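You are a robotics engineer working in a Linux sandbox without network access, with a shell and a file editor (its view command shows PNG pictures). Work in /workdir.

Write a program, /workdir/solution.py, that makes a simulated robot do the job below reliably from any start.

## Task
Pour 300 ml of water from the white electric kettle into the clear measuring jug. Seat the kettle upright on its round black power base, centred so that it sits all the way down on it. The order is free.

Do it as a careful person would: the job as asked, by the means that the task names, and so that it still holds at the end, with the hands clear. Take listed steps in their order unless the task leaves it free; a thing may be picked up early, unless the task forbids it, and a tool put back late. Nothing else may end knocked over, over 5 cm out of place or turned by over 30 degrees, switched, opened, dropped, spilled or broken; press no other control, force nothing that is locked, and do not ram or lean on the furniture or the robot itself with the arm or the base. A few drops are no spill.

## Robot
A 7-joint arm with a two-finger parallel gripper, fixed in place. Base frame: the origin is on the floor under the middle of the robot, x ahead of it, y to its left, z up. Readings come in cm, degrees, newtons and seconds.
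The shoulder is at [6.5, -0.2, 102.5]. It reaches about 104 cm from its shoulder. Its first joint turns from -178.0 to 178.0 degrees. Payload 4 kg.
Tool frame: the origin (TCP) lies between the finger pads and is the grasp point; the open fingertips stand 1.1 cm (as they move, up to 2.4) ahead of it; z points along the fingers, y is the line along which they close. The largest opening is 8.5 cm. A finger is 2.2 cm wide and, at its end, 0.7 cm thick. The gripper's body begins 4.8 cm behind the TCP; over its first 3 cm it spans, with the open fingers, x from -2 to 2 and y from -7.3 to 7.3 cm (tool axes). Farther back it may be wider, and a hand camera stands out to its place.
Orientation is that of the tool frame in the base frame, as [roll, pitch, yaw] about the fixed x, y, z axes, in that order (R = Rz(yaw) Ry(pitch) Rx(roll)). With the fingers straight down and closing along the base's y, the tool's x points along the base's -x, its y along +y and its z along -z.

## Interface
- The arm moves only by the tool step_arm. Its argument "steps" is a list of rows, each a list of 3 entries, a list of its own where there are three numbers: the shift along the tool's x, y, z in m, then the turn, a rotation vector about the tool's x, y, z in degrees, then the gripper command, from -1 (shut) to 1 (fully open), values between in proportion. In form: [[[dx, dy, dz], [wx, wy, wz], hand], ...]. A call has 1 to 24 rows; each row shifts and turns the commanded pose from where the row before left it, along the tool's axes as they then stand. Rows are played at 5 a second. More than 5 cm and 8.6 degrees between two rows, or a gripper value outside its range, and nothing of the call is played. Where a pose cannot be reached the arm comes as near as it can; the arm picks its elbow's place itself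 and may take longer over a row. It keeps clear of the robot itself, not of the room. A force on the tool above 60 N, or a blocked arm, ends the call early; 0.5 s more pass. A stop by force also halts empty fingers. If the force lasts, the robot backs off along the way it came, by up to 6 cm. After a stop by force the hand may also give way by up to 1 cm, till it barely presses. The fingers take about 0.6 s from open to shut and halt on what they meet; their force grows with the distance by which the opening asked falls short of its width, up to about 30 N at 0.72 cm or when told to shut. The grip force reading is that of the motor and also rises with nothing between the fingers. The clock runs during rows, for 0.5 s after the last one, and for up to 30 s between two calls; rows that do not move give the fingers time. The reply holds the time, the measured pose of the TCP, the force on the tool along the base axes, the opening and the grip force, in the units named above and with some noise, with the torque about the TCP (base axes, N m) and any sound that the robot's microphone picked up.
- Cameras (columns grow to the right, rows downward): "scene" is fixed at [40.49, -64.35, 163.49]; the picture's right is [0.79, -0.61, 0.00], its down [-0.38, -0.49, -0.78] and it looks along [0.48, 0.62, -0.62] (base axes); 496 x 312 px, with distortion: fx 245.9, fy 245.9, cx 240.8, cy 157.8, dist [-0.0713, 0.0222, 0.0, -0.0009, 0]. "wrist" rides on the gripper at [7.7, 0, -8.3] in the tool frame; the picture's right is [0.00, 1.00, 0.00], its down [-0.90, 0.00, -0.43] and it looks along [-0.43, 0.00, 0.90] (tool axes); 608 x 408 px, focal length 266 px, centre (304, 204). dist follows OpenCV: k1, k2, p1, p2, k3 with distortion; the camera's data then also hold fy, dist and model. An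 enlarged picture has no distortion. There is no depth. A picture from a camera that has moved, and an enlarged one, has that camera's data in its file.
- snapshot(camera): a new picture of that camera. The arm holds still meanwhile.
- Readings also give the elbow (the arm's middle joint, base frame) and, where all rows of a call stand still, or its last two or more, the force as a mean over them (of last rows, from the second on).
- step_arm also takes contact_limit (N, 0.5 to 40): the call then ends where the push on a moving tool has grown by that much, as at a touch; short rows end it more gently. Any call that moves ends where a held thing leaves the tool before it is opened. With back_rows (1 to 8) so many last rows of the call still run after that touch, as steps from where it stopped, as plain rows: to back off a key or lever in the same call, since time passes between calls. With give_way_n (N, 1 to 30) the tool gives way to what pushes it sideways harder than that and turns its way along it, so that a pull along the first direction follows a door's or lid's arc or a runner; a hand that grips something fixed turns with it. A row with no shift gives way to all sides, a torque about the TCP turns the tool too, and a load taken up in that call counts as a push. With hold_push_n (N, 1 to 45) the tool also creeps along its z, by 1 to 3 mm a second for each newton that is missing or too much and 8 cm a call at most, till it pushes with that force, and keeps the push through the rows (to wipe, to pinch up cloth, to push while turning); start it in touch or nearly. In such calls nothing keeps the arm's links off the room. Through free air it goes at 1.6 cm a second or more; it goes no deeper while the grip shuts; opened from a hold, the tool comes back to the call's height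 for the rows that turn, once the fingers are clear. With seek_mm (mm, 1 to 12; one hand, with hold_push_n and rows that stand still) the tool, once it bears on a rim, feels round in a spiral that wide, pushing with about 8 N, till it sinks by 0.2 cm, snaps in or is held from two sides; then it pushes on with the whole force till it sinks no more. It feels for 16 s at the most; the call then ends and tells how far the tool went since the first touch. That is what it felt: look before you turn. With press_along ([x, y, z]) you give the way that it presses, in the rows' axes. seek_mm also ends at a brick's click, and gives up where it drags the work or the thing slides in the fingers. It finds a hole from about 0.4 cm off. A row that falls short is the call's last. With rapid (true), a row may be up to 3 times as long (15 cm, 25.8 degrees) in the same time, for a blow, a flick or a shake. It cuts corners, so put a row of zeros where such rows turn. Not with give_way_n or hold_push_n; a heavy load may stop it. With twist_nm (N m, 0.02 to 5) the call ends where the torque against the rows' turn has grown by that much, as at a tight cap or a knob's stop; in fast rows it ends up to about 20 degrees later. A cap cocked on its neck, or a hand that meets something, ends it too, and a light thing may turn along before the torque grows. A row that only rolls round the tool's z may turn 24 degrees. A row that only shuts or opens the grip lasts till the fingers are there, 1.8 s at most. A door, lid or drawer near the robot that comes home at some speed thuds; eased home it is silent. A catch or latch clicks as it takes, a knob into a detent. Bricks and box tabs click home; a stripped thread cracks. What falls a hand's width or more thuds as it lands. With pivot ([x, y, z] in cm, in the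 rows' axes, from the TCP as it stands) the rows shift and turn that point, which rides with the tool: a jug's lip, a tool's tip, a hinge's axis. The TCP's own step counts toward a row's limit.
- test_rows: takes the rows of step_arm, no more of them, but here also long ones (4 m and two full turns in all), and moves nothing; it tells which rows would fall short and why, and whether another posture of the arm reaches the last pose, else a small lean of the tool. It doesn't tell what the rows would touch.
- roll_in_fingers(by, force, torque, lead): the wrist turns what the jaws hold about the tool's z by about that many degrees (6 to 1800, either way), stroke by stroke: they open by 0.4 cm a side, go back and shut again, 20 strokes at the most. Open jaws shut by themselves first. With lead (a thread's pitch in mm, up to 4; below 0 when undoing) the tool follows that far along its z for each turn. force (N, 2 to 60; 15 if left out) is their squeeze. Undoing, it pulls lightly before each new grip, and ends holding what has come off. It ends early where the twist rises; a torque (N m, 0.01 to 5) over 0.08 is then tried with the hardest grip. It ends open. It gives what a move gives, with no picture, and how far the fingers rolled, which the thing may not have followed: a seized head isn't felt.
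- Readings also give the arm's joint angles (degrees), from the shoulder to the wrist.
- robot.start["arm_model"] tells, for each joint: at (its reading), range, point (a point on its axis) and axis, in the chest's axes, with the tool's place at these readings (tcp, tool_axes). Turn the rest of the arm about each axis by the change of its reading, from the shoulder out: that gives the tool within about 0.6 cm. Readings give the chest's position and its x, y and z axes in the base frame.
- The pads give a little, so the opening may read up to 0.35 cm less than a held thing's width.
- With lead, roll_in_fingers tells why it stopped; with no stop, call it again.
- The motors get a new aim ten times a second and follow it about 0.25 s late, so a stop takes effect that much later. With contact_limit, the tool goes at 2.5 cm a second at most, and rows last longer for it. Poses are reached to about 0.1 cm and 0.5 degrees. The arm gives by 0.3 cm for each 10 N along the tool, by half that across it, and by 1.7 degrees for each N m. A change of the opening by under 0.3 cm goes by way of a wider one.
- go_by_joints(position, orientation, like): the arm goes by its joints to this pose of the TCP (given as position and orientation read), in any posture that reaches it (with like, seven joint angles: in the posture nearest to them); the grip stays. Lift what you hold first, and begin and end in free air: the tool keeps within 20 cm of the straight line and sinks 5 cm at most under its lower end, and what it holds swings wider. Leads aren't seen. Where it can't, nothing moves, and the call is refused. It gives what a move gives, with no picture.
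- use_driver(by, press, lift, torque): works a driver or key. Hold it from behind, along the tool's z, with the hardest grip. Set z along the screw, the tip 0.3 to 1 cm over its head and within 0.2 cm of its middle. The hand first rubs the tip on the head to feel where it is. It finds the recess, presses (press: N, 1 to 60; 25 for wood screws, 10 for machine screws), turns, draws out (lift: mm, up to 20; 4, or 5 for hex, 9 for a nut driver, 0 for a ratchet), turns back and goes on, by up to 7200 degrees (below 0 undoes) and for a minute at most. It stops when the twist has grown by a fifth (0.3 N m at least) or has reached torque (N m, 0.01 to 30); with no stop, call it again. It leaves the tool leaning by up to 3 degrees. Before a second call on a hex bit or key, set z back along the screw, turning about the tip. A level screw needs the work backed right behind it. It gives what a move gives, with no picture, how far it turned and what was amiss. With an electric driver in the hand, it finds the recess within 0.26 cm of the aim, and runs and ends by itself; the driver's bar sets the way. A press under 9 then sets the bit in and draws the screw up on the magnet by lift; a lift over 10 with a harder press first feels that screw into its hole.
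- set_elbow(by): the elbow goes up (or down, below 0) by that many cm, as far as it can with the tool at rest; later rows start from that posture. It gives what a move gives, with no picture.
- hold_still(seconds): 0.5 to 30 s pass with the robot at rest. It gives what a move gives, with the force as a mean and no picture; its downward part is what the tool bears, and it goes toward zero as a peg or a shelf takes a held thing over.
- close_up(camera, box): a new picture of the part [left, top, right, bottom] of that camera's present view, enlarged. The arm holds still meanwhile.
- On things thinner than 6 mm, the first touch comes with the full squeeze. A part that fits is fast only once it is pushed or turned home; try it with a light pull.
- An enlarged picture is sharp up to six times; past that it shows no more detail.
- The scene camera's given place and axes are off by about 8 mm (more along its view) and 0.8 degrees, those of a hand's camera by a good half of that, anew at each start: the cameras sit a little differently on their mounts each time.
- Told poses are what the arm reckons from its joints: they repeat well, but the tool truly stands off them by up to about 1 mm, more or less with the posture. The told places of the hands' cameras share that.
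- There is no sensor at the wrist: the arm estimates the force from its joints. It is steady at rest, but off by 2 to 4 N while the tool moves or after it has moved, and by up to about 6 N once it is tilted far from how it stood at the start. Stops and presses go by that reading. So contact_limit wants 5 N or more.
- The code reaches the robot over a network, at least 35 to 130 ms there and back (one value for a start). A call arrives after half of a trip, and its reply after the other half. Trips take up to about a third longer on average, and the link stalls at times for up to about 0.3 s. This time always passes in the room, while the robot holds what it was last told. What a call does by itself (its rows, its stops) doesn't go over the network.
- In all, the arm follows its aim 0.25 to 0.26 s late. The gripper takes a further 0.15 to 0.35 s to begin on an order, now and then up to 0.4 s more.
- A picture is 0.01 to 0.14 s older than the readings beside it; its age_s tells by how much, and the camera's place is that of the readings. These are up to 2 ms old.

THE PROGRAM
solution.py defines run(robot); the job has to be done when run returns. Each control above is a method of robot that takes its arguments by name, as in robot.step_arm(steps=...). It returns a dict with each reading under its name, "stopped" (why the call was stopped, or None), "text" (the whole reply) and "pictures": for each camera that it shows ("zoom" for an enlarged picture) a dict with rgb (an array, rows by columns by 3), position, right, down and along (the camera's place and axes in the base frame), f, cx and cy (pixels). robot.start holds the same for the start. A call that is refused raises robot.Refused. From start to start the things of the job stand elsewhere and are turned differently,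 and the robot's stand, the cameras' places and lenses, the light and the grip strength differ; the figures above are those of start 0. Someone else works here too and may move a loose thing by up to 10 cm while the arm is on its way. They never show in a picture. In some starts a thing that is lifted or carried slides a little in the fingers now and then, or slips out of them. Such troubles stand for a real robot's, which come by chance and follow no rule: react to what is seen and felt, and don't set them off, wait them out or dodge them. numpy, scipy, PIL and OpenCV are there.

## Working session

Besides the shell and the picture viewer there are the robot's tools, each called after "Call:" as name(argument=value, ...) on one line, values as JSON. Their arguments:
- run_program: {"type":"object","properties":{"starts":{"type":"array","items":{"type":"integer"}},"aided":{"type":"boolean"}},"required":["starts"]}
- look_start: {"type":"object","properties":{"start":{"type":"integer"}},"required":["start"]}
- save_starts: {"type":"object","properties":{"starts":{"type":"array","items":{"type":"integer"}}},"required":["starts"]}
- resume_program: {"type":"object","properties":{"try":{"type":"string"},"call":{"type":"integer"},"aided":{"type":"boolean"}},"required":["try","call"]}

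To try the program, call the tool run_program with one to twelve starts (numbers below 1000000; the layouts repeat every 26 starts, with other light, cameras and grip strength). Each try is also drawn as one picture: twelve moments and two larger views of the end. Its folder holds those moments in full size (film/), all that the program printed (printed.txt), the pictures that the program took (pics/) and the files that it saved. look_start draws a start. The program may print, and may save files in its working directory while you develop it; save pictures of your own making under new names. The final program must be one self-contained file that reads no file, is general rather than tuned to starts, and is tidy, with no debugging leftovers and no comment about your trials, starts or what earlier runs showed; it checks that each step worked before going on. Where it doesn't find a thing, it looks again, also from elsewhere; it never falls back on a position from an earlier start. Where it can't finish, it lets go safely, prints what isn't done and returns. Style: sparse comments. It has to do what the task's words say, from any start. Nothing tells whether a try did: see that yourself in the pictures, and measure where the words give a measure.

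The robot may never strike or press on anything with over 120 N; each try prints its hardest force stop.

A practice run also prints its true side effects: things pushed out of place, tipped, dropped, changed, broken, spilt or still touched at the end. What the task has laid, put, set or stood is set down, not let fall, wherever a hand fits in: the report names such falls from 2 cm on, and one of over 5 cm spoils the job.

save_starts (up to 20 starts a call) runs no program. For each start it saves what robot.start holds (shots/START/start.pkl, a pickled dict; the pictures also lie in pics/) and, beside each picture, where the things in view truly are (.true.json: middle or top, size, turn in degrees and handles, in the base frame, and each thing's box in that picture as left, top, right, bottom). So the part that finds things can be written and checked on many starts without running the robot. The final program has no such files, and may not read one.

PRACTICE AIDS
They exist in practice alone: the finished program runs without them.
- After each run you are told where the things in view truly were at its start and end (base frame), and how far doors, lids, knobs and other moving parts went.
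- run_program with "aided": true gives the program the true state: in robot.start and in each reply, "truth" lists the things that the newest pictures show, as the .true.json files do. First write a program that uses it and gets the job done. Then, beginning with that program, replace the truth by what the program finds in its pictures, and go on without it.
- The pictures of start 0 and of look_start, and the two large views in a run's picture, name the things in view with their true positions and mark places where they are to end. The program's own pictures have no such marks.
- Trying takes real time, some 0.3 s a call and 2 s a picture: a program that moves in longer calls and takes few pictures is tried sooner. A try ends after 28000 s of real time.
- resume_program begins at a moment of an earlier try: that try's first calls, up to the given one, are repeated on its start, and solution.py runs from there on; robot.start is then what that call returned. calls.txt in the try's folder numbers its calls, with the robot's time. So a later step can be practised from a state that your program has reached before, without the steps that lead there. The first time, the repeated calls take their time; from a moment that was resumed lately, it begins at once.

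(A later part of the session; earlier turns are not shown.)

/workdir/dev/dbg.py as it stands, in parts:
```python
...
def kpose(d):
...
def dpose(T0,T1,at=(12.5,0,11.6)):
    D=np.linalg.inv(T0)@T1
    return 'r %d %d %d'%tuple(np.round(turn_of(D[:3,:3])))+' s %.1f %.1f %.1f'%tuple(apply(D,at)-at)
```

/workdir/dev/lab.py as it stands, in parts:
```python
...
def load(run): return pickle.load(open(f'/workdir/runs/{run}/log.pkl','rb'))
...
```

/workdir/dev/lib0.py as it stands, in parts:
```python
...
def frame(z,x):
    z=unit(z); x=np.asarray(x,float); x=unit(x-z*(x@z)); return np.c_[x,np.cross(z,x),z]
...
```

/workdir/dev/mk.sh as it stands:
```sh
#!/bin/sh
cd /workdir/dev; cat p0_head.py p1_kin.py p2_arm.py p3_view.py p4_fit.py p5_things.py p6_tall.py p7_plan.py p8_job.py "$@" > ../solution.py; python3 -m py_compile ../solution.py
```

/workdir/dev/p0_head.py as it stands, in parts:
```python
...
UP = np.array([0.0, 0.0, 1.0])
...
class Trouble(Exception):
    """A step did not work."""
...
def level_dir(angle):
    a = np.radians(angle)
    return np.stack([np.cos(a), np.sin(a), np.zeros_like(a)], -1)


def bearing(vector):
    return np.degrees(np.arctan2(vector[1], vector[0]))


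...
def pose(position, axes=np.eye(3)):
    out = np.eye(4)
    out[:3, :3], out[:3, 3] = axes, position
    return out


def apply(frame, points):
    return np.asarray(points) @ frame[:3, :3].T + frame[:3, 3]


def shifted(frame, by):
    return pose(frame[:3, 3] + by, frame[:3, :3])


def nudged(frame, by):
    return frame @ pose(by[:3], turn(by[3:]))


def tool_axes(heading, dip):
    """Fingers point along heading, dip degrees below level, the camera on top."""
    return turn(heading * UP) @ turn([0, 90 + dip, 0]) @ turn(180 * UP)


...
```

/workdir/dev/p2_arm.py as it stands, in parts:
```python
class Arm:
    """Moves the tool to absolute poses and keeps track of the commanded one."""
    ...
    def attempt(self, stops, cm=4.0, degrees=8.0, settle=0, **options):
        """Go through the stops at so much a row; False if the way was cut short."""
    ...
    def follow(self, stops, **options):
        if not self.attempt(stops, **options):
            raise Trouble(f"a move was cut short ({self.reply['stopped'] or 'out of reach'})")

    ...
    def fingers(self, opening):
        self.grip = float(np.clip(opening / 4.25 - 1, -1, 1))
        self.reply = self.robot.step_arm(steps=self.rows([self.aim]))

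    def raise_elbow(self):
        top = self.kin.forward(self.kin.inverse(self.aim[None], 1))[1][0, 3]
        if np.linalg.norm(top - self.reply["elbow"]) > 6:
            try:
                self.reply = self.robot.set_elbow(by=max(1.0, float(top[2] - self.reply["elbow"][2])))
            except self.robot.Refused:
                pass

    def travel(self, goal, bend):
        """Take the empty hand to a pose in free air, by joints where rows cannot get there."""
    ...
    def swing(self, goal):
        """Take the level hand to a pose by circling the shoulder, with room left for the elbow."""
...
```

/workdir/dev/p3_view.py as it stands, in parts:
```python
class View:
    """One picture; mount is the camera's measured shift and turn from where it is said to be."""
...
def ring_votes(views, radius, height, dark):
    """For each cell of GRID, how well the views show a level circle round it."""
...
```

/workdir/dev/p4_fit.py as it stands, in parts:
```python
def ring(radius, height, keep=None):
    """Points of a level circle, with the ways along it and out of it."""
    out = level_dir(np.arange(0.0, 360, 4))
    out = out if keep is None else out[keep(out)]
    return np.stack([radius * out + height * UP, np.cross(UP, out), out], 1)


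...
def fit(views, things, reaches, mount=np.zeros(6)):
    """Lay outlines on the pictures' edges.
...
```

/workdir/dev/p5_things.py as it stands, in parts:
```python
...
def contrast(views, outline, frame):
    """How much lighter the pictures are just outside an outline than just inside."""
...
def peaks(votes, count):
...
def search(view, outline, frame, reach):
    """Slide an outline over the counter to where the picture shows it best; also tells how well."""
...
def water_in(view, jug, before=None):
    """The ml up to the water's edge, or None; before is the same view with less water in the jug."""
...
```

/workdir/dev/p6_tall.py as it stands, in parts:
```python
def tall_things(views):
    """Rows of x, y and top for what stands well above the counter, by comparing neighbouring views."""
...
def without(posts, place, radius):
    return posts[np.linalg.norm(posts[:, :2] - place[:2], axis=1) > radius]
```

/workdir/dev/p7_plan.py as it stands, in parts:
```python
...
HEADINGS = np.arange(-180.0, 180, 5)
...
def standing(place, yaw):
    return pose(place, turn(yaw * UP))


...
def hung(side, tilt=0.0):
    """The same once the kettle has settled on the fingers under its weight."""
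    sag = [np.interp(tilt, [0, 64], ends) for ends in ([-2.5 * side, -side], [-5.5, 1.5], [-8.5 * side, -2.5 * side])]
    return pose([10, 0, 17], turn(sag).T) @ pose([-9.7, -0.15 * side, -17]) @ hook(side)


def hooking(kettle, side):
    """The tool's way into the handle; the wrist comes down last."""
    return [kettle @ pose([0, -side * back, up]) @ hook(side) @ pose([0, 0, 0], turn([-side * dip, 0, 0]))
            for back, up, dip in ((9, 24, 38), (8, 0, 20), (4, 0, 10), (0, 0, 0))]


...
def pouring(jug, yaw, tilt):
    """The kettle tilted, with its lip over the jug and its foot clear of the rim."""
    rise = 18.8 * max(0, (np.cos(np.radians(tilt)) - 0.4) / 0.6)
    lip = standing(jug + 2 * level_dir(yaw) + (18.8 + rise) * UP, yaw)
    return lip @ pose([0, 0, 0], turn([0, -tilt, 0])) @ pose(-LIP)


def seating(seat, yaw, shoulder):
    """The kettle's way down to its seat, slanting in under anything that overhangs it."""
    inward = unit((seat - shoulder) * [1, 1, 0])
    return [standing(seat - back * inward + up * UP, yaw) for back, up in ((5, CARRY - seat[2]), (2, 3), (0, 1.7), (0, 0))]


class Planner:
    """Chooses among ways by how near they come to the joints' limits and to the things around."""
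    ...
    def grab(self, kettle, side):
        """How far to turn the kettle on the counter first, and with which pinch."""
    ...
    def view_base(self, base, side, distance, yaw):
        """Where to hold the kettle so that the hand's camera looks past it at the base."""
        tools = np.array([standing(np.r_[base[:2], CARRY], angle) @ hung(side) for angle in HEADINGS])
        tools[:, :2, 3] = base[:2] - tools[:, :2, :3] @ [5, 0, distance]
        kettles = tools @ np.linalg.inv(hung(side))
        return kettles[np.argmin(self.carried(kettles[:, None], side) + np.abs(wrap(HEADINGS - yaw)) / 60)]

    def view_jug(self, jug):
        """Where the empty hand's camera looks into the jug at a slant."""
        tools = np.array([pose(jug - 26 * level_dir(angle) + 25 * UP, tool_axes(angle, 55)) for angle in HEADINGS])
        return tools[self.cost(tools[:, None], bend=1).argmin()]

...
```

```bash
cd /workdir/dev; cat p7_plan.py p8_job.py
```

```text
CARRY = 106.0
LIP = np.array([-8.0, 0.0, 19.6])
HEADINGS = np.arange(-180.0, 180, 5)
HAND_BALLS = np.array([[0, 4.5, 0, 1.5], [0, -4.5, 0, 1.5], [0, 5.3, -5, 2.2], [0, -5.3, -5, 2.2], [7.7, 0, -10, 4],
                       [0, 0, -10, 4.5], [0, 0, -17, 4.5], [0, 0, -24, 4.5], [0, 0, -31, 5.5]])
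KETTLE_BALLS = np.r_[np.c_[6.4 * level_dir(HEADINGS[::9]) + 1.5 * UP, np.full(8, 1.6)],
                     [[0, 0, 8, 7.2], [0, 0, 15, 6.6], [5.8, -10, 2.5, 1.5], [12.4, 0, 7, 1.5], [12.2, 0, 14, 1.5]]]


def placed(frames, balls):
    return balls[:, :3] @ frames[..., :3, :3].swapaxes(-1, -2) + frames[..., None, :3, 3]


def standing(place, yaw):
    return pose(place, turn(yaw * UP))


def hook(side):
    """The tool in the kettle's frame: level, from one side, both fingers through the handle."""
    return pose([9.2, 1.8 * side, 11.3], np.array([[1, 0, 0], [0, 0, side], [0, -side, 0]]))


def hung(side, tilt=0.0):
    """The same once the kettle has settled on the fingers under its weight."""
    sag = [np.interp(tilt, [0, 64], ends) for ends in ([-2.5 * side, -side], [-5.5, 1.5], [-8.5 * side, -2.5 * side])]
    return pose([10, 0, 17], turn(sag).T) @ pose([-9.7, -0.15 * side, -17]) @ hook(side)


def hooking(kettle, side):
    """The tool's way into the handle; the wrist comes down last."""
    return [kettle @ pose([0, -side * back, up]) @ hook(side) @ pose([0, 0, 0], turn([-side * dip, 0, 0]))
            for back, up, dip in ((9, 24, 38), (8, 0, 20), (4, 0, 10), (0, 0, 0))]


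PINCHES = [pose([9.3, 0, 17.9], tool_axes(heading, dip)) for heading, dip in ((0, 90), (0, 76), (180, 72))]


def pouring(jug, yaw, tilt):
    """The kettle tilted, with its lip over the jug and its foot clear of the rim."""
    rise = 18.8 * max(0, (np.cos(np.radians(tilt)) - 0.4) / 0.6)
    lip = standing(jug + 2 * level_dir(yaw) + (18.8 + rise) * UP, yaw)
    return lip @ pose([0, 0, 0], turn([0, -tilt, 0])) @ pose(-LIP)


def seating(seat, yaw, shoulder):
    """The kettle's way down to its seat, slanting in under anything that overhangs it."""
    inward = unit((seat - shoulder) * [1, 1, 0])
    return [standing(seat - back * inward + up * UP, yaw) for back, up in ((5, CARRY - seat[2]), (2, 3), (0, 1.7), (0, 0))]


class Planner:
    """Chooses among ways by how near they come to the joints' limits and to the things around."""

    def __init__(self, kin, posts, jug):
        self.kin = kin
        rim = np.concatenate([jug + radius * level_dir(HEADINGS[::3]) + 14.5 * UP for radius in (3, 6, 9.5)])
        self.tree = KDTree(np.concatenate([np.r_[posts, rim] - depth * UP for depth in range(0, 18, 3)]))

    def crowding(self, frames, balls):
        gaps = self.tree.query(placed(frames, balls), distance_upper_bound=12)[0] - balls[:, 3]
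        return (np.maximum(0, 4.5 - gaps.min(1)) ** 3).sum(1) / 20

    def cost(self, tools, kettles=None, bend=-1):
        """One figure for each way, given as tool poses and those of the kettle with them."""
        tools = np.array(tools)
        margin = self.kin.margin(self.kin.inverse(tools.reshape(-1, 4, 4), bend)).reshape(len(tools), -1).min(1)
        cost = (np.maximum(0, 25 - margin) / 10) ** 2 + 100 * (margin < 5) + self.crowding(tools, HAND_BALLS)
        if kettles is None:
            return cost
        kettles = np.array(kettles)
        apart = np.linalg.norm((kettles @ [0, 0, 10, 1])[..., :2] - self.kin.shoulder[:2], axis=-1).min(1)
        return cost + self.crowding(kettles, KETTLE_BALLS) + (np.maximum(0, 26 - apart) / 3) ** 2

    def carried(self, kettles, side):
        return self.cost(np.array(kettles) @ hung(side), kettles)

    def grab(self, kettle, side):
        """How far to turn the kettle on the counter first, and with which pinch."""
        turned = np.array([kettle @ standing([0, 0, 0], angle) for angle in HEADINGS])
        steps = np.array([self.cost(turned[:, None] @ pinch, turned[:, None], 1) for pinch in PINCHES])
        middle = len(HEADINGS) // 2
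        turns = np.c_[np.maximum.accumulate(steps[:, middle::-1], 1)[:, :0:-1], np.maximum.accumulate(steps[:, middle:], 1)]
        turns += 1 + np.abs(HEADINGS) / 90 + 0.2 * np.arange(len(PINCHES))[:, None]
        costs = (HEADINGS != 0) * turns.min(0) + self.cost([hooking(k, side) for k in turned])
        costs += self.carried([[shifted(k, (CARRY - COUNTER) * UP)] for k in turned], side)
        best = costs.argmin()
        return costs[best], HEADINGS[best], PINCHES[turns[:, best].argmin()]

    def hiding(self, kettles, side, target, eye):
        """How much of the kettle, the hand and the arm stands between the eye and the target."""
        tools = kettles @ hung(side)
        joints = self.kin.forward(self.kin.inverse(tools, -1))[1]
        links = np.linspace(joints[:, [1, 3]], joints[:, [3, 5]], 5, axis=1).reshape(len(tools), -1, 3)
        offsets = np.concatenate([placed(kettles, KETTLE_BALLS), placed(tools, HAND_BALLS), links], 1) - target
        radii = np.r_[KETTLE_BALLS[:, 3], HAND_BALLS[:, 3], np.full(10, 7)]
        gaps = np.linalg.norm(np.cross(offsets, unit(eye - target)), axis=-1) - radii
        return np.maximum(0, 7 - gaps.min(1)) ** 2 / 4

    def pour(self, jug, side):
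        costs = self.carried([[pouring(jug, yaw, tilt) for tilt in (0, 35, 60, 85)] for yaw in HEADINGS], side)
        costs += 0.3 * (np.roll(costs, 1) + np.roll(costs, -1)).clip(0, 10)
        return costs.min(), HEADINGS[costs.argmin()]

    def aside(self, kettle, side, jug, eye):
        """The least shift of the kettle that lets the eye see into the jug."""
        shifts = np.mgrid[-24:25:6, -24:25:6, 0:13:6].reshape(3, -1).T
        ways = np.array([between(kettle, shifted(kettle, shift), 3) for shift in shifts])
        costs = self.carried(ways, side) + self.hiding(ways[:, -1], side, jug + 3 * UP, eye)
        return shifts[np.argmin(costs + np.linalg.norm(shifts, axis=1) / 15)]

    def view_base(self, base, side, distance, yaw):
        """Where to hold the kettle so that the hand's camera looks past it at the base."""
        tools = np.array([standing(np.r_[base[:2], CARRY], angle) @ hung(side) for angle in HEADINGS])
        tools[:, :2, 3] = base[:2] - tools[:, :2, :3] @ [5, 0, distance]
        kettles = tools @ np.linalg.inv(hung(side))
        return kettles[np.argmin(self.carried(kettles[:, None], side) + np.abs(wrap(HEADINGS - yaw)) / 60)]

    def view_jug(self, jug):
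        """Where the empty hand's camera looks into the jug at a slant."""
        tools = np.array([pose(jug - 26 * level_dir(angle) + 25 * UP, tool_axes(angle, 55)) for angle in HEADINGS])
        return tools[self.cost(tools[:, None], bend=1).argmin()]

    def seat(self, seat, side):
        ways = np.array([seating(seat, yaw, self.kin.shoulder) for yaw in HEADINGS])
        handle = -side * wrap(HEADINGS - bearing(seat - self.kin.shoulder))
        costs = self.carried(ways, side) + self.cost([hooking(way[-1], side) for way in ways])
        costs += np.abs(handle - 100) / 40 + 100 * ((handle < 85) | (handle > 135))
        return costs.min(), HEADINGS[costs.argmin()]


SURVEY = [(b, 25, 64) for b in (55, 35, 15, -5, -25, -45)] + [(b, 38, 42) for b in (-35, -15, 5, 25, 45)]
FIXED = np.zeros(6)


class Job:
    def __init__(self, robot):
        self.robot, self.arm = robot, Arm(robot)
        self.wrist_mount = self.scene_mount = FIXED
        self.kettle = self.base = self.jug = self.planner = None
        self.side = 0

    def look(self):
        return View(self.robot.snapshot(camera="wrist")["pictures"]["wrist"], True, self.wrist_mount)

    def zoom(self, radius):
        """The scene camera's enlarged picture of the jug."""
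        whole = View(self.robot.start["pictures"]["scene"], False, self.scene_mount)
        box = whole.box(self.jug + np.r_[ring(radius, -1)[:, 0], ring(radius, 15)[:, 0]])
        return View(self.robot.close_up(camera="scene", box=box)["pictures"]["zoom"], False, self.scene_mount)

    def survey(self):
        views = []
        for around, radius, dip in SURVEY:
            place = self.arm.kin.shoulder * [1, 1, 0] + radius * level_dir(around) + 133 * UP
            self.arm.travel(pose(place, tool_axes(around, dip)), 1)
            views.append(self.look())
        lid = peaks(ring_votes(views, 5.9, 107.7, True), 1)[0][0]
        base = peaks(ring_votes(views, 8.95, 89.7, True), 1)[0][0]
        votes = ring_votes(views, 5.9, 102.5, False) + cv2.dilate(ring_votes(views, 4.7, 88.2, False), np.ones((3, 3)))
        jug = next(place for place, _ in peaks(votes, 12) if np.linalg.norm(place - [lid, base], axis=1).min() > 12)
        kettle = max((standing(lid, yaw) for yaw in HEADINGS), key=lambda frame: contrast(views, handle_outline, frame))
        things = [(kettle_outline, kettle, [1, 1, 0, 0, 0, 5]), (base_outline, pose(base), [1, 1, 0.2, 2, 2, 0])]
        (self.kettle, self.base), shares, shift = fit(views, things, (1.5, 0.8, 0.4, 0.3), np.repeat([0.3, 0.25], 3))
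        self.wrist_mount = self.wrist_mount + shift
        self.jug = fit(views, [(jug_outline, pose(jug), [1, 1, 0, 0, 0, 0])], (0.8, 0.4))[0][0][:3, 3]
        self.posts = tall_things(views)
        for place, radius in ((apply(self.kettle, [3, 0, 0]), 13), (base, 14), (jug, 11), (self.arm.kin.shoulder, 22)):
            self.posts = without(self.posts, place, radius)
        self.planner = Planner(self.arm.kin, self.posts, self.jug)
        return shares

    def align_scene_camera(self):
        view = View(self.robot.start["pictures"]["scene"], False)
        told = view.frame

        def match(mount):
            view.frame = nudged(told, mount)
            return contrast([view], kettle_outline, self.kettle) + contrast([view], base_outline, self.base) / 2

        coarse = max((np.r_[0, 0, 0, a, b, 0] for a, b in np.mgrid[-3:3:16j, -3:3:16j].reshape(2, -1).T), key=match)
        view.frame = nudged(told, coarse)
        things = [(kettle_outline, self.kettle), (base_outline, self.base), (jug_outline, pose(self.jug))]
        self.scene_mount = coarse + fit([view], [thing + (FIXED,) for thing in things], (1.2, 0.8, 0.6), np.full(6, 0.8))[2]

    def see_kettle(self, spread=(1, 1, 0, 0, 0, 6)):
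        (kettle,), (share,), _ = fit([self.look()], [(kettle_outline, self.kettle, spread)], (2, 1.2, 0.6, 0.3))
        if share > 0.5:
            self.kettle = kettle
        return share

    def turn_kettle(self, angle, pinch):
        arm = self.arm
        arm.grip = 0.5
        arm.travel(shifted(self.kettle @ pinch, 14 * UP), 1)
        self.see_kettle()
        arm.follow([shifted(self.kettle @ pinch, 6 * UP)], settle=1)
        self.see_kettle()
        arm.follow([shifted(self.kettle @ pinch, 4 * UP), self.kettle @ pinch], cm=1.2, contact_limit=10)
        arm.fingers(0)
        way = [self.kettle @ standing([0, 0, 0], a) for a in np.linspace(0, angle, int(abs(angle) / 4) + 2)[1:]]
        arm.follow([kettle @ pinch for kettle in way], settle=1)
        self.kettle = way[-1]
        arm.fingers(6)
        arm.follow([shifted(arm.aim, 14 * UP)], cm=2.5)
        self.see_kettle()

    def hook_kettle(self, side):
        arm = self.arm
        arm.grip = 0.2
        arm.travel(hooking(self.kettle, side)[0], -1)
        self.see_kettle()
        arm.follow(hooking(self.kettle, side)[1:3], cm=3, degrees=5)
        arm.raise_elbow()
        self.see_kettle()
        arm.follow(hooking(self.kettle, side)[2:], cm=1.5, contact_limit=8)
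        arm.fingers(8.5)
        self.side = side
        arm.follow([shifted(arm.aim, 2 * UP), shifted(self.kettle, 4 * UP) @ hung(side)], cm=0.8, degrees=2)

    def hold(self, kettle, tilt=0.0):
        return kettle @ hung(self.side, tilt)
```

```bash
cd /workdir/dev; cat e12.py dbg.py lab.py show.py; cat t22.py; cat t17.py
```

```text
def run(robot):
    J=Job(robot); A=J.arm; log=[]; TR={}
    def rec(tag,r):
        for p in r['pictures'].values(): log.append((tag,p,A.reply['position'],A.reply['orientation'],A.reply['joint angles'],r.get('truth'),A.reply['width']))
        return r
    snap,close=robot.snapshot,robot.close_up; tag=['start']; rec('start',robot.start)
    class R:
        def __getattr__(s,k): return getattr(robot,k)
        def snapshot(s,**k): return rec(tag[0],snap(**k))
        def close_up(s,**k): return rec(tag[0],close(**k))
    J.robot=R()
    def K():
        r=robot.hold_still(seconds=0.5); A.reply=r; T=kpose(r)
        if T is None: snap(camera='scene'); T=kpose(robot.hold_still(seconds=0.5))
        return T
    def err(t,E):
        T=K(); q=A.joints(); qa=A.kin.inverse(A.aim[None],1 if q[5]>0 else -1)
        print(t,dpose(E,T,(0,0,0)) if T is not None else None,'m%d/%d'%(A.kin.margin(q[None])[0],A.kin.margin(qa)[0]),A.reply['t'])
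    try:
        tag[0]='survey'; sh=J.survey(); J.align_scene_camera(); P=J.planner
        seat=apply(J.base,[0,0,1.7])
        o=[(P.grab(J.kettle,s),P.pour(J.jug,s),P.seat(seat,s),s) for s in (1,-1)]
        g,p,s,side=min(o,key=lambda x:x[0][0]+x[1][0]+x[2][0])
        print('side',side,'turn',g[1],'costs %.0f %.0f %.0f'%(g[0],p[0],s[0]))
        if g[1]:
            tag[0]='turn'; E=J.kettle@standing([0,0,0],g[1]); J.turn_kettle(g[1],g[2]); err('turned',E); err(' seen',J.kettle)
            if K()[2,2]<.99: return
        tag[0]='hook'; J.hook_kettle(side); err('lifted',shifted(J.kettle,4*UP)); tag[0]='held'; J.look()
        A.follow([J.hold(shifted(J.kettle,(CARRY-COUNTER)*UP))],cm=2.5)
        yaw=p[1]; A.swing(J.hold(shifted(pouring(J.jug,yaw,0),2*UP))); A.raise_elbow()
        eye=np.array(robot.start['pictures']['scene']['position'])
        off=P.aside(pouring(J.jug,yaw,60),side,J.jug,eye); print('aside',off)
        def tilt(a,b): A.follow([J.hold(pouring(J.jug,yaw,t),t) for t in np.linspace(a,b,int(abs(b-a)/3)+2)[1:]],cm=3)
        tilt(0,56); now=56
        for t in (56,68,73,77,80,82):
            if t>56:
                tilt(now,t); robot.hold_still(seconds=2.5)
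                if t==77: err('pour',pouring(J.jug,yaw,t))
                now=t-12; tilt(t,now)
            if off.any(): A.follow([shifted(A.aim,off)],cm=2.5)
            tag[0]='t%d'%t; J.zoom(7.5)
            if off.any(): A.follow([shifted(A.aim,-off)],cm=2.5)
        tilt(now,0); tag[0]='wide'; J.zoom(18)
        v=P.view(seat,side,30,CARRY,s[1])[1]; A.swing(J.hold(v)); A.raise_elbow(); tag[0]='base'; J.look()
        way=seating(seat,s[1],A.kin.shoulder); A.swing(J.hold(way[0])); A.follow([J.hold(k) for k in way[1:3]],cm=1.5); err('over',way[2]); tag[0]='over'; J.look()
        A.follow([J.hold(shifted(way[3],-.6*UP))],cm=.4); err('down',way[3])
        A.fingers(5); J.kettle=way[3]; h=hooking(J.kettle,side); A.follow([h[3],h[2]],cm=1.2,degrees=3); tag[0]='seated'; J.look(); err('seated',way[3])
        A.follow(h[1::-1]); J.look(); tag[0]='jug'; b=bearing(J.jug-A.kin.shoulder)
        for d,z,dip in ((0,34,75),(9,30,50)):
            A.travel(pose(J.jug+z*UP-d*level_dir(b),tool_axes(b,dip)),1); w=J.look(); J.robot.close_up(camera='wrist',box=w.box(J.jug+np.r_[ring(7,-1)[:,0],ring(7,15)[:,0]]))
    finally:
        pickle.dump(log,open('log.pkl','wb')); pickle.dump({k:getattr(J,k) for k in ('wrist_mount','scene_mount','jug','base','side')},open('job.pkl','wb'))

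import pickle, time
def things(d):
    out={}
    for t in d['truth']: out.setdefault(t['name'],{}).update(t)
    return out
def kettle_truth(d):
    k=things(d)['electric kettle']
    c=np.array(k['centre'])-3.15*level_dir(k['yaw']); c[2]=k['foot_top_z'][0]
    return c,k['yaw']
def jug_truth(d):
    k=things(d)['measuring jug']
    c=np.array(k['centre'])-1.4*level_dir(k['yaw']); c[2]=88
    return c,k['yaw']
def rep(A,tag,sec=0.5):
    r=A.robot.hold_still(seconds=sec); A.reply=r
    k=things(r).get('electric kettle',{}) if 'truth' in r else {}
    print(tag,r['t'],'F',r['mean force'][2],'w',r['width'],r['grasp_force'],'K',k.get('centre'),k.get('yaw'),k.get('tilt'))
    return r
KPTS={('electric kettle','centre'):[3.15,0,9.8],('electric kettle','handles'):[12.51,0.0,11.3],('kettle lid','centre'):[.34,0.0,19.9],('kettle lid','handles'):[-1.28,0,22.2],('kettle lid','pivot'):[6.16,0,19.9],
 ('kettle switch','centre'):[5.58,-9.64,2.2],('kettle switch','handles'):[5.84,-10.07,2.6],('kettle switch','pivot'):[3.63,-6.26,2.2]}
def kpose(d):
    t=things(d); a=[];b=[]
    for (n,f),p in KPTS.items():
        if n in t and f in t[n]: a.append(p); b.append(np.ravel(t[n][f]))
    if len(a)<4: return None
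    a=np.array(a);b=np.array(b); u=a-a.mean(0); v=b-b.mean(0)
    if 'kettle lid' in t: u=np.r_[u,[[0,8,0]]]; v=np.r_[v,[8*np.array(t['kettle lid']['axis'])]]
    R=Rotation.align_vectors(v,u)[0].as_matrix()
    return pose(b.mean(0)-R@a.mean(0),R)
def dpose(T0,T1,at=(12.5,0,11.6)):
    D=np.linalg.inv(T0)@T1
    return 'r %d %d %d'%tuple(np.round(turn_of(D[:3,:3])))+' s %.1f %.1f %.1f'%tuple(apply(D,at)-at)
import pickle,glob,time,json,numpy as np
for f in ('p0_head','p1_kin','p2_arm','p3_view','dbg'): exec(open(f'/workdir/dev/{f}.py').read())
from show import grid
np.set_printoptions(precision=2,suppress=True,linewidth=170)
def load(run): return pickle.load(open(f'/workdir/runs/{run}/log.pkl','rb'))
def alltruth(L):
    out={}
    for e in L:
        for k,v in things({'truth':e[5]}).items(): out.setdefault(k,{}).update(v)
    return {'truth':list(out.values())}
SURV=['019_start%d'%s for s in (38,45,46,49,6,15,10,1)]
exec(open('/workdir/dev/p4_fit.py').read())
from scipy.interpolate import CubicSpline
def draw(view,items,box=None,k=3):
    im=cv2.resize((255*(view.rgb/255.)**0.7).astype(np.uint8),None,fx=k,fy=k,interpolation=cv2.INTER_CUBIC); P=[]
    for outline,frame in items:
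        m,_=outline(apply(np.linalg.inv(frame),view.frame[:3,3])); px=(view.pixels(apply(frame,m[:,0]))+.5)*k-.5; P.append(px)
        for p in px:
            if np.abs(p).max()<1e4: cv2.circle(im,(int(p[0]*8),int(p[1]*8)),8,(255,0,0),-1,cv2.LINE_AA,3)
    P=np.concatenate(P); lo=np.maximum(P.min(0)-20*k,0).astype(int); hi=(P.max(0)+20*k).astype(int)
    return im[lo[1]:hi[1],lo[0]:hi[0]]
def ktrue(tr):
    c,yaw=kettle_truth(tr); T=kpose(tr)
    if T is not None: c=np.r_[T[:2,3],88]; yaw=bearing(T[:3,0])
    return pose(c,turn(yaw*UP))
exec(open('/workdir/dev/p5_things.py').read())
exec(open('/workdir/dev/p6_tall.py').read())
def topmap(V,posts,extra=()):
    P=np.dstack([GRID,np.full(GRID.shape[:2],88.)]); acc=[]
    for v in V:
        px=v.pixels(P); im=v.sample(v.rgb,px).astype(float); im[~v.shows(px)]=np.nan; acc.append(im)
    import warnings; warnings.simplefilter('ignore')
    im=np.nan_to_num(np.nanmedian(acc,0)).astype(np.uint8); im=cv2.resize(im,None,fx=1.5,fy=1.5)
    f=lambda p:(int((p[0]-5)/CELL*1.5),int((p[1]+80)/CELL*1.5))
    for p in posts: cv2.circle(im,f(p),2,(0,160,0) if p[2]<97 else (0,0,255) if p[2]<103 else (255,0,0),-1)
    for a,b,c in extra: cv2.line(im,f(a),f(b),c,2)
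    return np.ascontiguousarray(im.transpose(1,0,2)[::-1,::-1])
exec(open('/workdir/dev/p7_plan.py').read())
import pickle,sys,numpy as np
from PIL import Image,ImageDraw
def grid(items,cols,scale,out='/workdir/pics/m.png'):
    w=int(max(i.shape[1] for _,i in items)*scale);h=int(max(i.shape[0] for _,i in items)*scale)
    M=Image.new('RGB',(w*cols,h*((len(items)+cols-1)//cols)))
    for i,(t,a) in enumerate(items):
        im=Image.fromarray(a);k=min(w/im.width,h/im.height);im=im.resize((int(im.width*k),int(im.height*k)),Image.LANCZOS)
        ImageDraw.Draw(im).text((3,3),str(t),fill=(255,0,0));M.paste(im,((i%cols)*w,(i//cols)*h))
    M.save(out)
def logs(run): return {e[0]:e for e in pickle.load(open(f'/workdir/runs/{run}/log.pkl','rb'))}
exec(open('lab.py').read()); import sys
for run in sys.argv[1:]:
    L=load(run); job=pickle.load(open(f'../runs/{run}/job.pkl','rb'))
    V=[(e[0],View(e[1],False,job['scene_mount'])) for e in L if e[0][0]=='t' and e[0][1].isdigit()]; ref=V[0][1]
    (F,),sh,_=fit([ref],[(jug_outline,pose(job['jug']),[.5,.5,.3,.3,.3,0])],(.8,.4,.2,.15)); f=lambda x:x and round(x)
    print(run,[f(water_in(v,F,ref)) for k,v in V[1:]],'noref',[f(water_in(v,F)) for k,v in V],end=' ')
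    e=[e for e in L if e[0]=='jug'][3]; w=View(e[1],False,job['wrist_mount']); J,_=jug_truth({'truth':e[5]})
    (F,),sh,_=fit([w],[(jug_outline,pose(J),[.3,.3,.1,.2,.2,0])],(.4,.2,.15)); print('wrist',f(water_in(w,F)),end=' ')
    e=[e for e in L if e[0]=='wide'][0]; t=time.time(); G,sc=search(View(e[1],False,job['scene_mount']),jug_outline,pose(job['jug']+[3,4,0]),13); print('wide',G[:2,3]-job['jug'][:2],round(sc,2),round(time.time()-t,2),end=' ')
    e=[e for e in L if e[0]=='base'][0]; G,sc=search(View(e[1],True,job['wrist_mount'],True),base_outline,shifted(job['base'],[3,4,0]),13); print('base',(G-job['base'])[:2,3],round(sc,2))
    S=[e for e in L if e[0]=='seated']; T=kpose({'truth':S[0][5]}); T=T if T is not None else kpose({'truth':S[1][5]})
    (K,B),sh,_=fit([View(e[1],True,job['wrist_mount']) for e in S],[(kettle_outline,standing(apply(job['base'],[.5,.5,1.7]),bearing(T[:3,0])+3),[1,1,.5,3,3,5]),(skirt_outline,job['base'],[.4,.4,0,0,0,0])],(1.5,.8,.4,.3))
    print('    seated',dpose(T,K,(0,0,0)),np.array(sh),(K-B)[:3,3])
exec(open('lab.py').read()); import sys
kin=Kinematics(pickle.load(open('/workdir/shots/0/start.pkl','rb')))
C=pickle.load(open('posts2.pkl','rb'))
for run in sys.argv[1:]:
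    if run not in C:
        L=load(run); S=[e for e in L if e[0]=='survey'][:11]; m=pickle.load(open(f'../runs/{run}/job.pkl','rb'))['wrist_mount']; C[run]=tall_things([View(e[1],True,m) for e in S])
pickle.dump(C,open('posts2.pkl','wb'))
gap=lambda P,F,b:(P.tree.query(placed(np.array(F),b))[0]-b[:,3]).min()
for run in sorted(C,key=lambda r:int(r.split('start')[1])%26):
    L=load(run); tr=alltruth(L[:13]); posts=C[run]; posts=posts[KDTree(posts).query_ball_point(posts,6.1,return_length=True)>7]
    T=ktrue(tr); B=np.array(things(tr)['kettle base']['top']); J,_=jug_truth(tr)
    posts=without(without(without(without(posts,apply(T,[3,0,0]),13),B,14),J,11),kin.shoulder,22)
    P=Planner(kin,posts,J); print('%2d'%(int(run.split('start')[1])%26),end=' ')
    for side in (1,-1):
        g=P.grab(T,side); s=P.seat(B,side); p=P.pour(J,side); h=hooking(T@standing([0,0,0],g[1]),side); w=seating(B,s[1],kin.shoulder)
        print('%+d grab %5.1f %4d gap %2.0f m%2d seat %4.1f %4d gap %2.0f pour %.0f |'%(side,g[0],g[1],gap(P,h,HAND_BALLS),kin.margin(kin.inverse(np.array(h),-1)).min(),s[0],s[1],gap(P,np.r_[np.array(w)@hung(side),hooking(w[-1],side)],HAND_BALLS),p[0]),end=' ')
    print()
```

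View /workdir/start0/pics/000_scene.png

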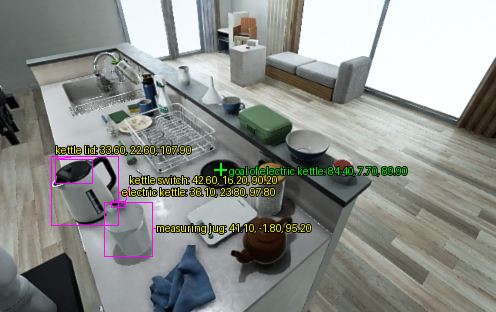

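```bash
cd /workdir; ls runs | tail -20; cat runs/020_start4/printed.txt; head -c 2500 runs/020_start4/calls.txt; python3 - <<'E'
import pickle
s=pickle.load(open('shots/0/start.pkl','rb')); print(s.keys())
E
```

```text
017_start23
017_start4
018_start2
018_start28
018_start54
018_start80
019_start1
019_start10
019_start15
019_start38
019_start45
019_start46
019_start49
019_start6
020_start0
020_start1
020_start23
020_start4
021_start4
022_start4
side 1 turn 0.0 costs 0 2 10
lifted r 1 -1 1 s 0.5 0.1 -0.4 m8/8 44.9
aside [0 0 0]
pour r 0 1 -1 s -0.5 0.3 0.5 m11/14 78.7
over r 2 -2 2 s 0.5 0.2 -0.5 m39/42 116.7
down r 0 0 1 s 0.2 -0.0 -0.2 m36/38 120.2
seated r 0 0 2 s 0.1 0.1 -0.2 m25/25 125.6
1 0.1 s test_rows
2 0.2 s snapshot
3 0.2 s test_rows
4 4.8 s step_arm
5 4.9 s snapshot
6 4.9 s test_rows
7 6.2 s step_arm
8 6.3 s snapshot
9 6.3 s test_rows
10 7.7 s step_arm
11 7.8 s snapshot
12 7.8 s test_rows
13 9.2 s step_arm
14 9.3 s snapshot
15 9.3 s test_rows
16 10.9 s step_arm
17 11.0 s snapshot
18 11.1 s test_rows
19 12.6 s step_arm
20 12.7 s snapshot
21 12.8 s test_rows
22 14.6 s step_arm
23 14.7 s snapshot
24 14.8 s test_rows
25 16.9 s step_arm
26 16.9 s snapshot
27 17.0 s test_rows
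28 18.4 s step_arm
29 18.4 s snapshot
30 18.5 s test_rows
31 20.0 s step_arm
32 20.0 s snapshot
33 25.6 s test_rows
34 30.9 s step_arm
35 33.6 s step_arm
36 33.7 s snapshot
37 35.9 s step_arm
38 35.9 s snapshot
39 40.3 s step_arm
40 41.5 s step_arm
41 43.9 s step_arm
42 44.9 s hold_still
43 45.0 s snapshot
44 46.9 s step_arm
45 52.3 s step_arm
46 55.6 s step_arm
47 60.0 s step_arm
48 60.1 s close_up
49 61.7 s step_arm
50 64.7 s hold_still
51 66.3 s step_arm
52 66.3 s close_up
53 68.1 s step_arm
54 71.2 s hold_still
55 72.7 s step_arm
56 72.8 s close_up
57 74.5 s step_arm
58 77.6 s hold_still
59 78.7 s hold_still
60 80.2 s step_arm
61 80.3 s close_up
62 82.0 s step_arm
63 85.2 s hold_still
64 86.7 s step_arm
65 86.8 s close_up
66 88.3 s step_arm
67 91.4 s hold_still
68 93.0 s step_arm
69 93.0 s close_up
70 98.4 s step_arm
71 98.5 s close_up
72 103.8 s step_arm
73 106.7 s step_arm
74 106.7 s snapshot
75 111.9 s step_arm
76 115.7 s step_arm
77 116.7 s hold_still
78 116.8 s snapshot
79 119.1 s step_arm
80 120.2 s hold_still
81 121.5 s step_arm
82 124.5 s step_arm
83 124.5 s snapshot
84 125.6 s hold_still
85 130.2 s step_arm
86 130.2 s snapshot
87 130.3 s test_rows
88 133.8 s step_arm
89 133.9 s snapshot
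90 133.9 s close_up
91 134.0 s test_rows
92 138.0 s step_arm
93 149.4 s go_by_joints
94 149.5 s snapshot
95 149.6 s close_up
dict_keys(['stopped', 'text', 't', 'position', 'orientation', 'force', 'torque', 'width', 'grasp_force', 'joint angles', 'elbow', 'chest position', 'chest axes', 'pictures', 'arm_model'])
```

```bash
cd /workdir/dev; cp p8_job.py old_job.py; cat > p8_job.py <<'E'


TARGET = 300
SURVEY = [(b, 25, 64) for b in (55, 35, 15, -5, -25, -45)] + [(b, 38, 42) for b in (-35, -15, 5, 25, 45)]
FIXED = np.zeros(6)
SEAT = np.array([0, 0, 1.7])
THIN = 3.5


def apart(a, b):
    return np.linalg.norm(a[:3, 3] - b[:3, 3])


class Job:
    def __init__(self, robot):
        self.robot, self.arm = robot, Arm(robot)
        self.wrist_mount, self.scene_mount = FIXED, None
        self.kettle = self.base = self.jug = self.planner = None
        self.side, self.sweeps = 0, 0
        self.held = self.seated = False
        self.poured, self.steepest = 0.0, 60.0

    def look(self, holding=False):
        return View(self.robot.snapshot(camera="wrist")["pictures"]["wrist"], True, self.wrist_mount, holding)

    def zoom(self, whole, radius):
        """An enlarged picture of the jug's place, by the camera that took the whole one."""
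        box = whole.box(self.jug + np.r_[ring(radius, -1)[:, 0], ring(radius, 15)[:, 0]])
        camera, mount = ("wrist", self.wrist_mount) if whole.wrist else ("scene", self.scene_mount)
        return View(self.robot.close_up(camera=camera, box=box)["pictures"]["zoom"], False, mount)

    def scene(self):
        return View(self.robot.snapshot(camera="scene")["pictures"]["scene"], False, self.scene_mount)

    def go(self, goal, bend):
        if not self.arm.travel(goal, bend):
            raise Trouble("the arm found no way")

    def survey(self):
        """Sweep the hand's camera over the counter, each time along another line."""
        views, aside = [], (0, 4, -4)[self.sweeps % 3]
        self.sweeps += 1
        for around, radius, dip in SURVEY:
            place = self.arm.kin.shoulder * [1, 1, 0] + (radius + abs(aside)) * level_dir(around + aside) + 133 * UP
            self.arm.travel(pose(place, tool_axes(around + aside, dip)), 1)
            views.append(self.look())
        self.find_things(views)
        posts = tall_things(views)
        for place, radius in ((apply(self.kettle, [3, 0, 0]), 13), (self.base[:3, 3], 14), (self.jug, 11),
                              (self.arm.kin.shoulder, 22)):
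            posts = without(posts, place, radius)
        self.planner = Planner(self.arm.kin, posts, self.jug)
        if self.scene_mount is None:
            self.align_scene_camera()

    def find_things(self, views):
        lid, lid_vote = peaks(ring_votes(views, 5.9, 107.7, True), 1)[0]
        base, base_vote = peaks(ring_votes(views, 8.95, 89.7, True), 1)[0]
        on_base = self.base is not None and np.linalg.norm(lid - self.base[:3, 3]) < 5
        if on_base:
            lid, base = lid + SEAT, self.base[:3, 3]
        votes = ring_votes(views, 5.9, 102.5, False) + cv2.dilate(ring_votes(views, 4.7, 88.2, False), np.ones((3, 3)))
        jug, jug_vote = next(peak for peak in peaks(votes, 12) if np.linalg.norm(peak[0] - [lid, base], axis=1).min() > 12)
        kettle = max((standing(lid, yaw) for yaw in HEADINGS), key=lambda frame: contrast(views, handle_outline, frame))
        things = [(kettle_outline, kettle, [1, 1, 0.5 * on_base, 2 * on_base, 2 * on_base, 5]),
                  (skirt_outline if on_base else base_outline, pose(base), [1, 1, 0.3, 3, 3, 0])]
        (kettle, base), shares, shift = fit(views, things, (1.5, 0.8, 0.4, 0.3), np.repeat([0.3, 0.25], 3))
        (jug,), (jug_share,), _ = fit(views, [(jug_outline, pose(jug), [1, 1, 0, 0, 0, 0])], (0.8, 0.4))
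        note('survey', lid_vote, base_vote, jug_vote, *shares, jug_share)
        for name, found in (("kettle", shares[0] > 0.45), ("base", shares[1] > 0.35), ("jug", jug_vote > 0.55)):
            if not found:
                raise Trouble(f"the {name} was not found")
        self.kettle, self.base, self.jug = kettle, base, jug[:3, 3]
        self.wrist_mount = self.wrist_mount + shift

    def align_scene_camera(self):
        self.scene_mount = FIXED
        view = View(self.robot.start["pictures"]["scene"], False)
        told = view.frame

        def match(mount):
            view.frame = nudged(told, mount)
            return contrast([view], kettle_outline, self.kettle) + contrast([view], base_outline, self.base) / 2

        coarse = max((np.r_[0, 0, 0, a, b, 0] for a, b in np.mgrid[-3:3:16j, -3:3:16j].reshape(2, -1).T), key=match)
        view.frame = nudged(told, coarse)
        things = [(kettle_outline, self.kettle), (base_outline, self.base), (jug_outline, pose(self.jug))]
        self.scene_mount = coarse + fit([view], [thing + (FIXED,) for thing in things], (1.2, 0.8, 0.6), np.full(6, 0.8))[2]

    def see_kettle(self):
        (kettle,), (share,), _ = fit([self.look()], [(kettle_outline, self.kettle, [1, 1, 0, 0, 0, 6])], (2, 1.2, 0.6, 0.3))
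        note('see', share, apart(kettle, self.kettle))
        if share < 0.55 or apart(kettle, self.kettle) > 2:
            raise Trouble("the kettle is not where it was")
        self.kettle = kettle

    def turn_kettle(self, angle, pinch):
        """Turn it on the spot by the top of its handle."""
        arm = self.arm
        arm.grip = 0.5
        self.go(shifted(self.kettle @ pinch, 14 * UP), 1)
        self.see_kettle()
        try:
            arm.follow([shifted(self.kettle @ pinch, 6 * UP)], settle=1)
            self.see_kettle()
            arm.follow([shifted(self.kettle @ pinch, 4 * UP), self.kettle @ pinch], cm=1.2, contact_limit=10)
            arm.fingers(0)
            note('pinch', arm.reply["width"])
            if not 1.2 < arm.reply["width"] < 3:
                raise Trouble("the fingers missed the handle")
            way = [self.kettle @ standing([0, 0, 0], a) for a in np.linspace(0, angle, int(abs(angle) / 4) + 2)[1:]]
            arm.follow([kettle @ pinch for kettle in way], settle=1)
            self.kettle = way[-1]
        finally:
            arm.fingers(6)
            arm.attempt([shifted(arm.aim, 14 * UP)], cm=2.5)
        self.see_kettle()

    def hook_kettle(self):
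        """Put both fingers through the handle and spread them."""
        arm = self.arm
        arm.fingers(THIN)
        if apart(arm.aim, hooking(self.kettle, self.side)[0]) > 3:
            self.go(hooking(self.kettle, self.side)[0], -1)
        self.see_kettle()
        try:
            arm.follow(hooking(self.kettle, self.side)[:2], cm=3, degrees=5)
            arm.raise_elbow()
            self.see_kettle()
            arm.follow(hooking(self.kettle, self.side)[1:], cm=1.5, degrees=4, contact_limit=10)
            self.see_kettle()
        except Trouble:
            self.withdraw()
            raise
        arm.fingers(8.5)
        self.held, self.seated = True, False
        arm.follow([shifted(arm.aim, 2 * UP), self.hold(shifted(self.kettle, 3 * UP))], cm=0.8, degrees=2, settle=2)
        self.see_held()

    def hold(self, kettle, tilt=0.0):
        return kettle @ hung(self.side, tilt)

    def see_held(self):
        expected = self.arm.aim @ np.linalg.inv(hung(self.side))
        (kettle,), (share,), _ = fit([self.look()], [(kettle_outline, expected, [0.5, 0.5, 0.5, 3, 3, 4])], (1, 0.6, 0.3))
        note('held', share, apart(kettle, expected), E=kettle)
        if share < 0.5 or apart(kettle, expected) > 3:
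            raise Trouble("the kettle does not hang on the fingers as it should")
        return kettle

    def pick_up(self):
        planner, seat = self.planner, apply(self.base, SEAT)
        if apart(self.kettle, self.base) > 8:
            plans = {side: planner.grab(self.kettle, side) for side in (1, -1)}
            self.side = min(plans, key=lambda s: plans[s][0] + planner.pour(self.jug, s)[0] + planner.seat(seat, s)[0])
            note('plan', self.side, plans[self.side][0], plans[self.side][1])
            if plans[self.side][1]:
                self.turn_kettle(*plans[self.side][1:])
        self.hook_kettle()
        self.arm.follow([self.hold(kettle) for kettle in self.way_down(self.kettle)[1::-1]], cm=2)

    def way_down(self, kettle):
        way = seating(kettle[:3, 3], bearing(kettle[:3, 0]), self.arm.kin.shoulder)
        return way if apart(kettle, self.base) < 8 else [pose([*kettle[:2, 3], k[2, 3]], k[:3, :3]) for k in way]

    def set_down(self, kettle):
        arm = self.arm
        self.kettle = kettle
        arm.attempt([self.hold(shifted(kettle, -0.6 * UP))], cm=0.4, contact_limit=25)
        note('down', arm.reply['stopped'], *arm.reply['force'])
        self.held = False
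        return self.withdraw()

    def withdraw(self):
        """Back out of the handle; returns the views taken on the way."""
        arm, way, views = self.arm, hooking(self.kettle, self.side), []
        arm.fingers(THIN)
        for stop in way[::-1]:
            if apart(stop, way[-1]) > apart(arm.aim, way[-1]) - 1.5:
                arm.attempt([stop], cm=1.2 if apart(stop, way[-1]) < 10 else 3, degrees=4)
                views.append(self.look())
        return views

    def read_jug(self, view):
        """The ml that a close view shows in the jug, or None."""
        jug, score = search(view, jug_outline, pose(self.jug), 3)
        if score < 0.35 or apart(jug, pose(self.jug)) > 1.5:
            note('jug gone', score, apart(jug, pose(self.jug)))
            raise Trouble("the jug is not where it was")
        (jug,), (share,), _ = fit([view], [(jug_outline, jug, [0.5, 0.5, 0.3, 0.3, 0.3, 0])], (0.8, 0.4, 0.2, 0.15))
        water = water_in(view, jug)
        note('read', self.steepest, water, score)
        return water

    def glimpse(self, kettle, radius):
        """The scene camera's view of the jug, with the kettle out of its way meanwhile."""
        arm, whole = self.arm, self.scene()
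        aside = self.planner.aside(kettle, self.side, self.jug, whole.frame[:3, 3])
        if aside.any():
            arm.follow([shifted(arm.aim, aside)], cm=2.5)
        view = self.zoom(whole, radius)
        if aside.any():
            arm.follow([shifted(arm.aim, -aside)], cm=2.5)
        return view

    def come_to_jug(self):
        """Bring the upright kettle over the jug; returns the kettle's heading."""
        for _ in range(3):
            yaw = self.planner.pour(self.jug, self.side)[1]
            self.arm.swing(self.hold(pouring(self.jug, yaw, 0)))
            jug, score = search(self.glimpse(pouring(self.jug, yaw, 0), 18), jug_outline, pose(self.jug), 13)
            note('wide', yaw, score, apart(jug, pose(self.jug)))
            if score < 0.4:
                break
            if apart(jug, pose(self.jug)) < 1.5:
                return yaw
            self.jug = jug[:3, 3]
            self.planner = Planner(self.arm.kin, self.planner.posts, self.jug)
        raise Trouble("the jug was not found")

    def pour(self):
        """Pour by small steps of the tilt, reading the level after each."""
        yaw, now = self.come_to_jug(), 0.0
        self.see_held()

        def tilt_to(tilt):
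            nonlocal now
            way = np.linspace(now, tilt, int(abs(tilt - now) / 3) + 2)[1:]
            now = tilt
            self.arm.follow([self.hold(pouring(self.jug, yaw, t), t) for t in way], cm=3)

        try:
            tilt_to(50)
            self.read_jug(self.glimpse(pouring(self.jug, yaw, now), 7.5))
            while self.poured < TARGET - 6 and self.steepest < 98:
                self.steepest += np.clip((TARGET - self.poured) / 31, 0.3, 5)
                tilt_to(self.steepest)
                self.robot.hold_still(seconds=2.5)
                tilt_to(self.steepest - 12)
                water = self.read_jug(self.glimpse(pouring(self.jug, yaw, now), 7.5))
                if water is None and self.steepest > 78:
                    break
                self.poured = water or self.poured
        finally:
            tilt_to(0)

    def find_base(self):
        for distance in (36, 44, 30):
            yaw = self.planner.seat(apply(self.base, SEAT), self.side)[1]
            self.arm.swing(self.hold(self.planner.view_base(self.base[:3, 3], self.side, distance, yaw)))
            view = self.look(holding=True)
            base, score = search(view, base_outline, self.base, 13)
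            note('base', score, apart(base, self.base))
            if score > 0.35:
                if apart(base, self.base) < 1.2:
                    return
                self.base = fit([view], [(base_outline, base, [1, 1, 0, 0, 0, 0])], (0.8, 0.4))[0][0]
        raise Trouble("the base was not found")

    def seat(self):
        self.find_base()
        seat = apply(self.base, SEAT)
        way = seating(seat, self.planner.seat(seat, self.side)[1], self.arm.kin.shoulder)
        self.arm.swing(self.hold(way[0]))
        self.see_held()
        self.arm.follow([self.hold(kettle) for kettle in way[1:3]], cm=1.5, settle=2)
        self.see_held()
        views = self.set_down(way[3])
        things = [(kettle_outline, self.kettle, [1, 1, 0.5, 3, 3, 5]), (skirt_outline, self.base, [0.4, 0.4, 0, 0, 0, 0])]
        (self.kettle, base), shares, _ = fit(views[1:], things, (1.5, 0.8, 0.4, 0.3))
        offset = apply(np.linalg.inv(base), self.kettle[:3, 3]) - SEAT
        lean = np.degrees(np.arccos(min(1, self.kettle[:3, 2] @ base[:3, 2])))
        note('seated', *shares, *offset, lean, E=self.kettle)
        self.seated = min(shares) > 0.5 and np.hypot(*offset[:2]) < 0.75 and offset[2] < 0.45 and lean < 2

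    def inspect_jug(self):
        self.go(self.planner.view_jug(self.jug), 1)
        return self.read_jug(self.zoom(self.look(), 7.5))

    def put_back(self):
        """Stand the kettle where it was taken from."""
        arm, way = self.arm, self.way_down(self.kettle)
        try:
            if apart(arm.aim, self.hold(way[2])) > 5:
                arm.follow([shifted(arm.aim, max(0, self.hold(way[0])[2, 3] - arm.aim[2, 3]) * UP)], cm=2)
                arm.swing(self.hold(way[0]))
                arm.follow([self.hold(kettle) for kettle in way[1:3]], cm=1.5)
        except Trouble:
            return
        self.set_down(way[3])

    def missing(self):
        return [what for what, done in ((f"{TARGET} ml are not in the jug", self.poured >= TARGET - 15),
                                        ("the kettle is not seated on its base", self.seated)) if not done]

    def work(self):
        if self.planner is None:
            self.survey()
        if not self.held:
            self.pick_up()
        if self.poured < TARGET - 15:
            self.pour()
        self.seat()


def run(robot):
    job = Job(robot)
    for _ in range(6):
        try:
            job.work()
        except Trouble as trouble:
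            print(f"Trouble: {trouble}.")
            if job.held:
                job.put_back()
            if not job.held:
                job.planner = None
        if not job.missing():
            print(f"Done: about {job.poured:.0f} ml are in the jug and the kettle is seated.")
            return
    print(f"Not done: {' and '.join(job.missing())}.")
E
sed -i 's/        self.kin = kin\n        rim/XX/' p7_plan.py
python3 - <<'E'
s=open('p7_plan.py').read()
s=s.replace("        self.kin = kin\n        rim","        self.kin, self.posts = kin, posts\n        rim")
open('p7_plan.py','w').write(s)
E
cat > e13.py <<'E'

NOTES=[]; CUR={}
def note(tag,*v,E=None):
    s=tag+' '+' '.join('%.2f'%x if isinstance(x,(float,np.floating)) else str(x) for x in v)
    if E is not None and CUR.get('truth'):
        T=kpose({'truth':CUR['truth']})
        if T is not None: s+=' | '+dpose(T,E,(0,0,0))
    NOTES.append('%.0f #%d %s'%(CUR.get('t',0),len(CUR['log']),s))
_run=run
def run(robot):
    log=CUR['log']=[]; last={'r':robot.start}; jobs=[]
    def rec(tag,r):
        a=last['r']; CUR['truth']=r.get('truth')
        for p in r['pictures'].values(): log.append((tag,p,a['position'],a['orientation'],a['joint angles'],r.get('truth'),a['width']))
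        return r
    def who():
        import sys; f=sys._getframe(2); n=[]
        while f and len(n)<4: n.append(f.f_code.co_name); f=f.f_back
        return '/'.join(x for x in n[1:] if x not in('work','run'))
    rec('start',robot.start)
    class R:
        def __getattr__(s,k):
            f=getattr(robot,k)
            if k not in('step_arm','go_by_joints','set_elbow','hold_still'): return f
            def g(**kw):
                r=f(**kw); last['r']=r; CUR['t']=r['t']
                if r['stopped'] or 'out of reach' in r['text']: note('STOP',k,r['stopped'],r['text'][:160].replace('\n',' '))
                if k=='go_by_joints': note('joints')
                import re
                for l in r['text'].split('\n'):
                    if re.search('sound|heard',l,re.I): note('SOUND',l[:100])
                return r
            return g
        def snapshot(s,**k): return rec(who(),robot.snapshot(**k))
        def close_up(s,**k): return rec('Z'+who(),robot.close_up(**k))
    init=Job.__init__
    def ini(self,r): init(self,r); jobs.append(self)
    Job.__init__=ini
    try:
        _run(R()); J=jobs[0]
        try:
            J.read_jug(J.zoom(J.scene(),7.5)); J.inspect_jug()
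        except Trouble as t: note('after',t)
    finally:
        open('notes.txt','w').write('\n'.join(NOTES)+'\n')
        pickle.dump(log,open('log.pkl','wb')); pickle.dump({k:getattr(jobs[0],k) for k in ('wrist_mount','scene_mount','jug','base','side','kettle')},open('job.pkl','wb'))
E
./mk.sh dbg.py e13.py
```

```text
(no output)
```

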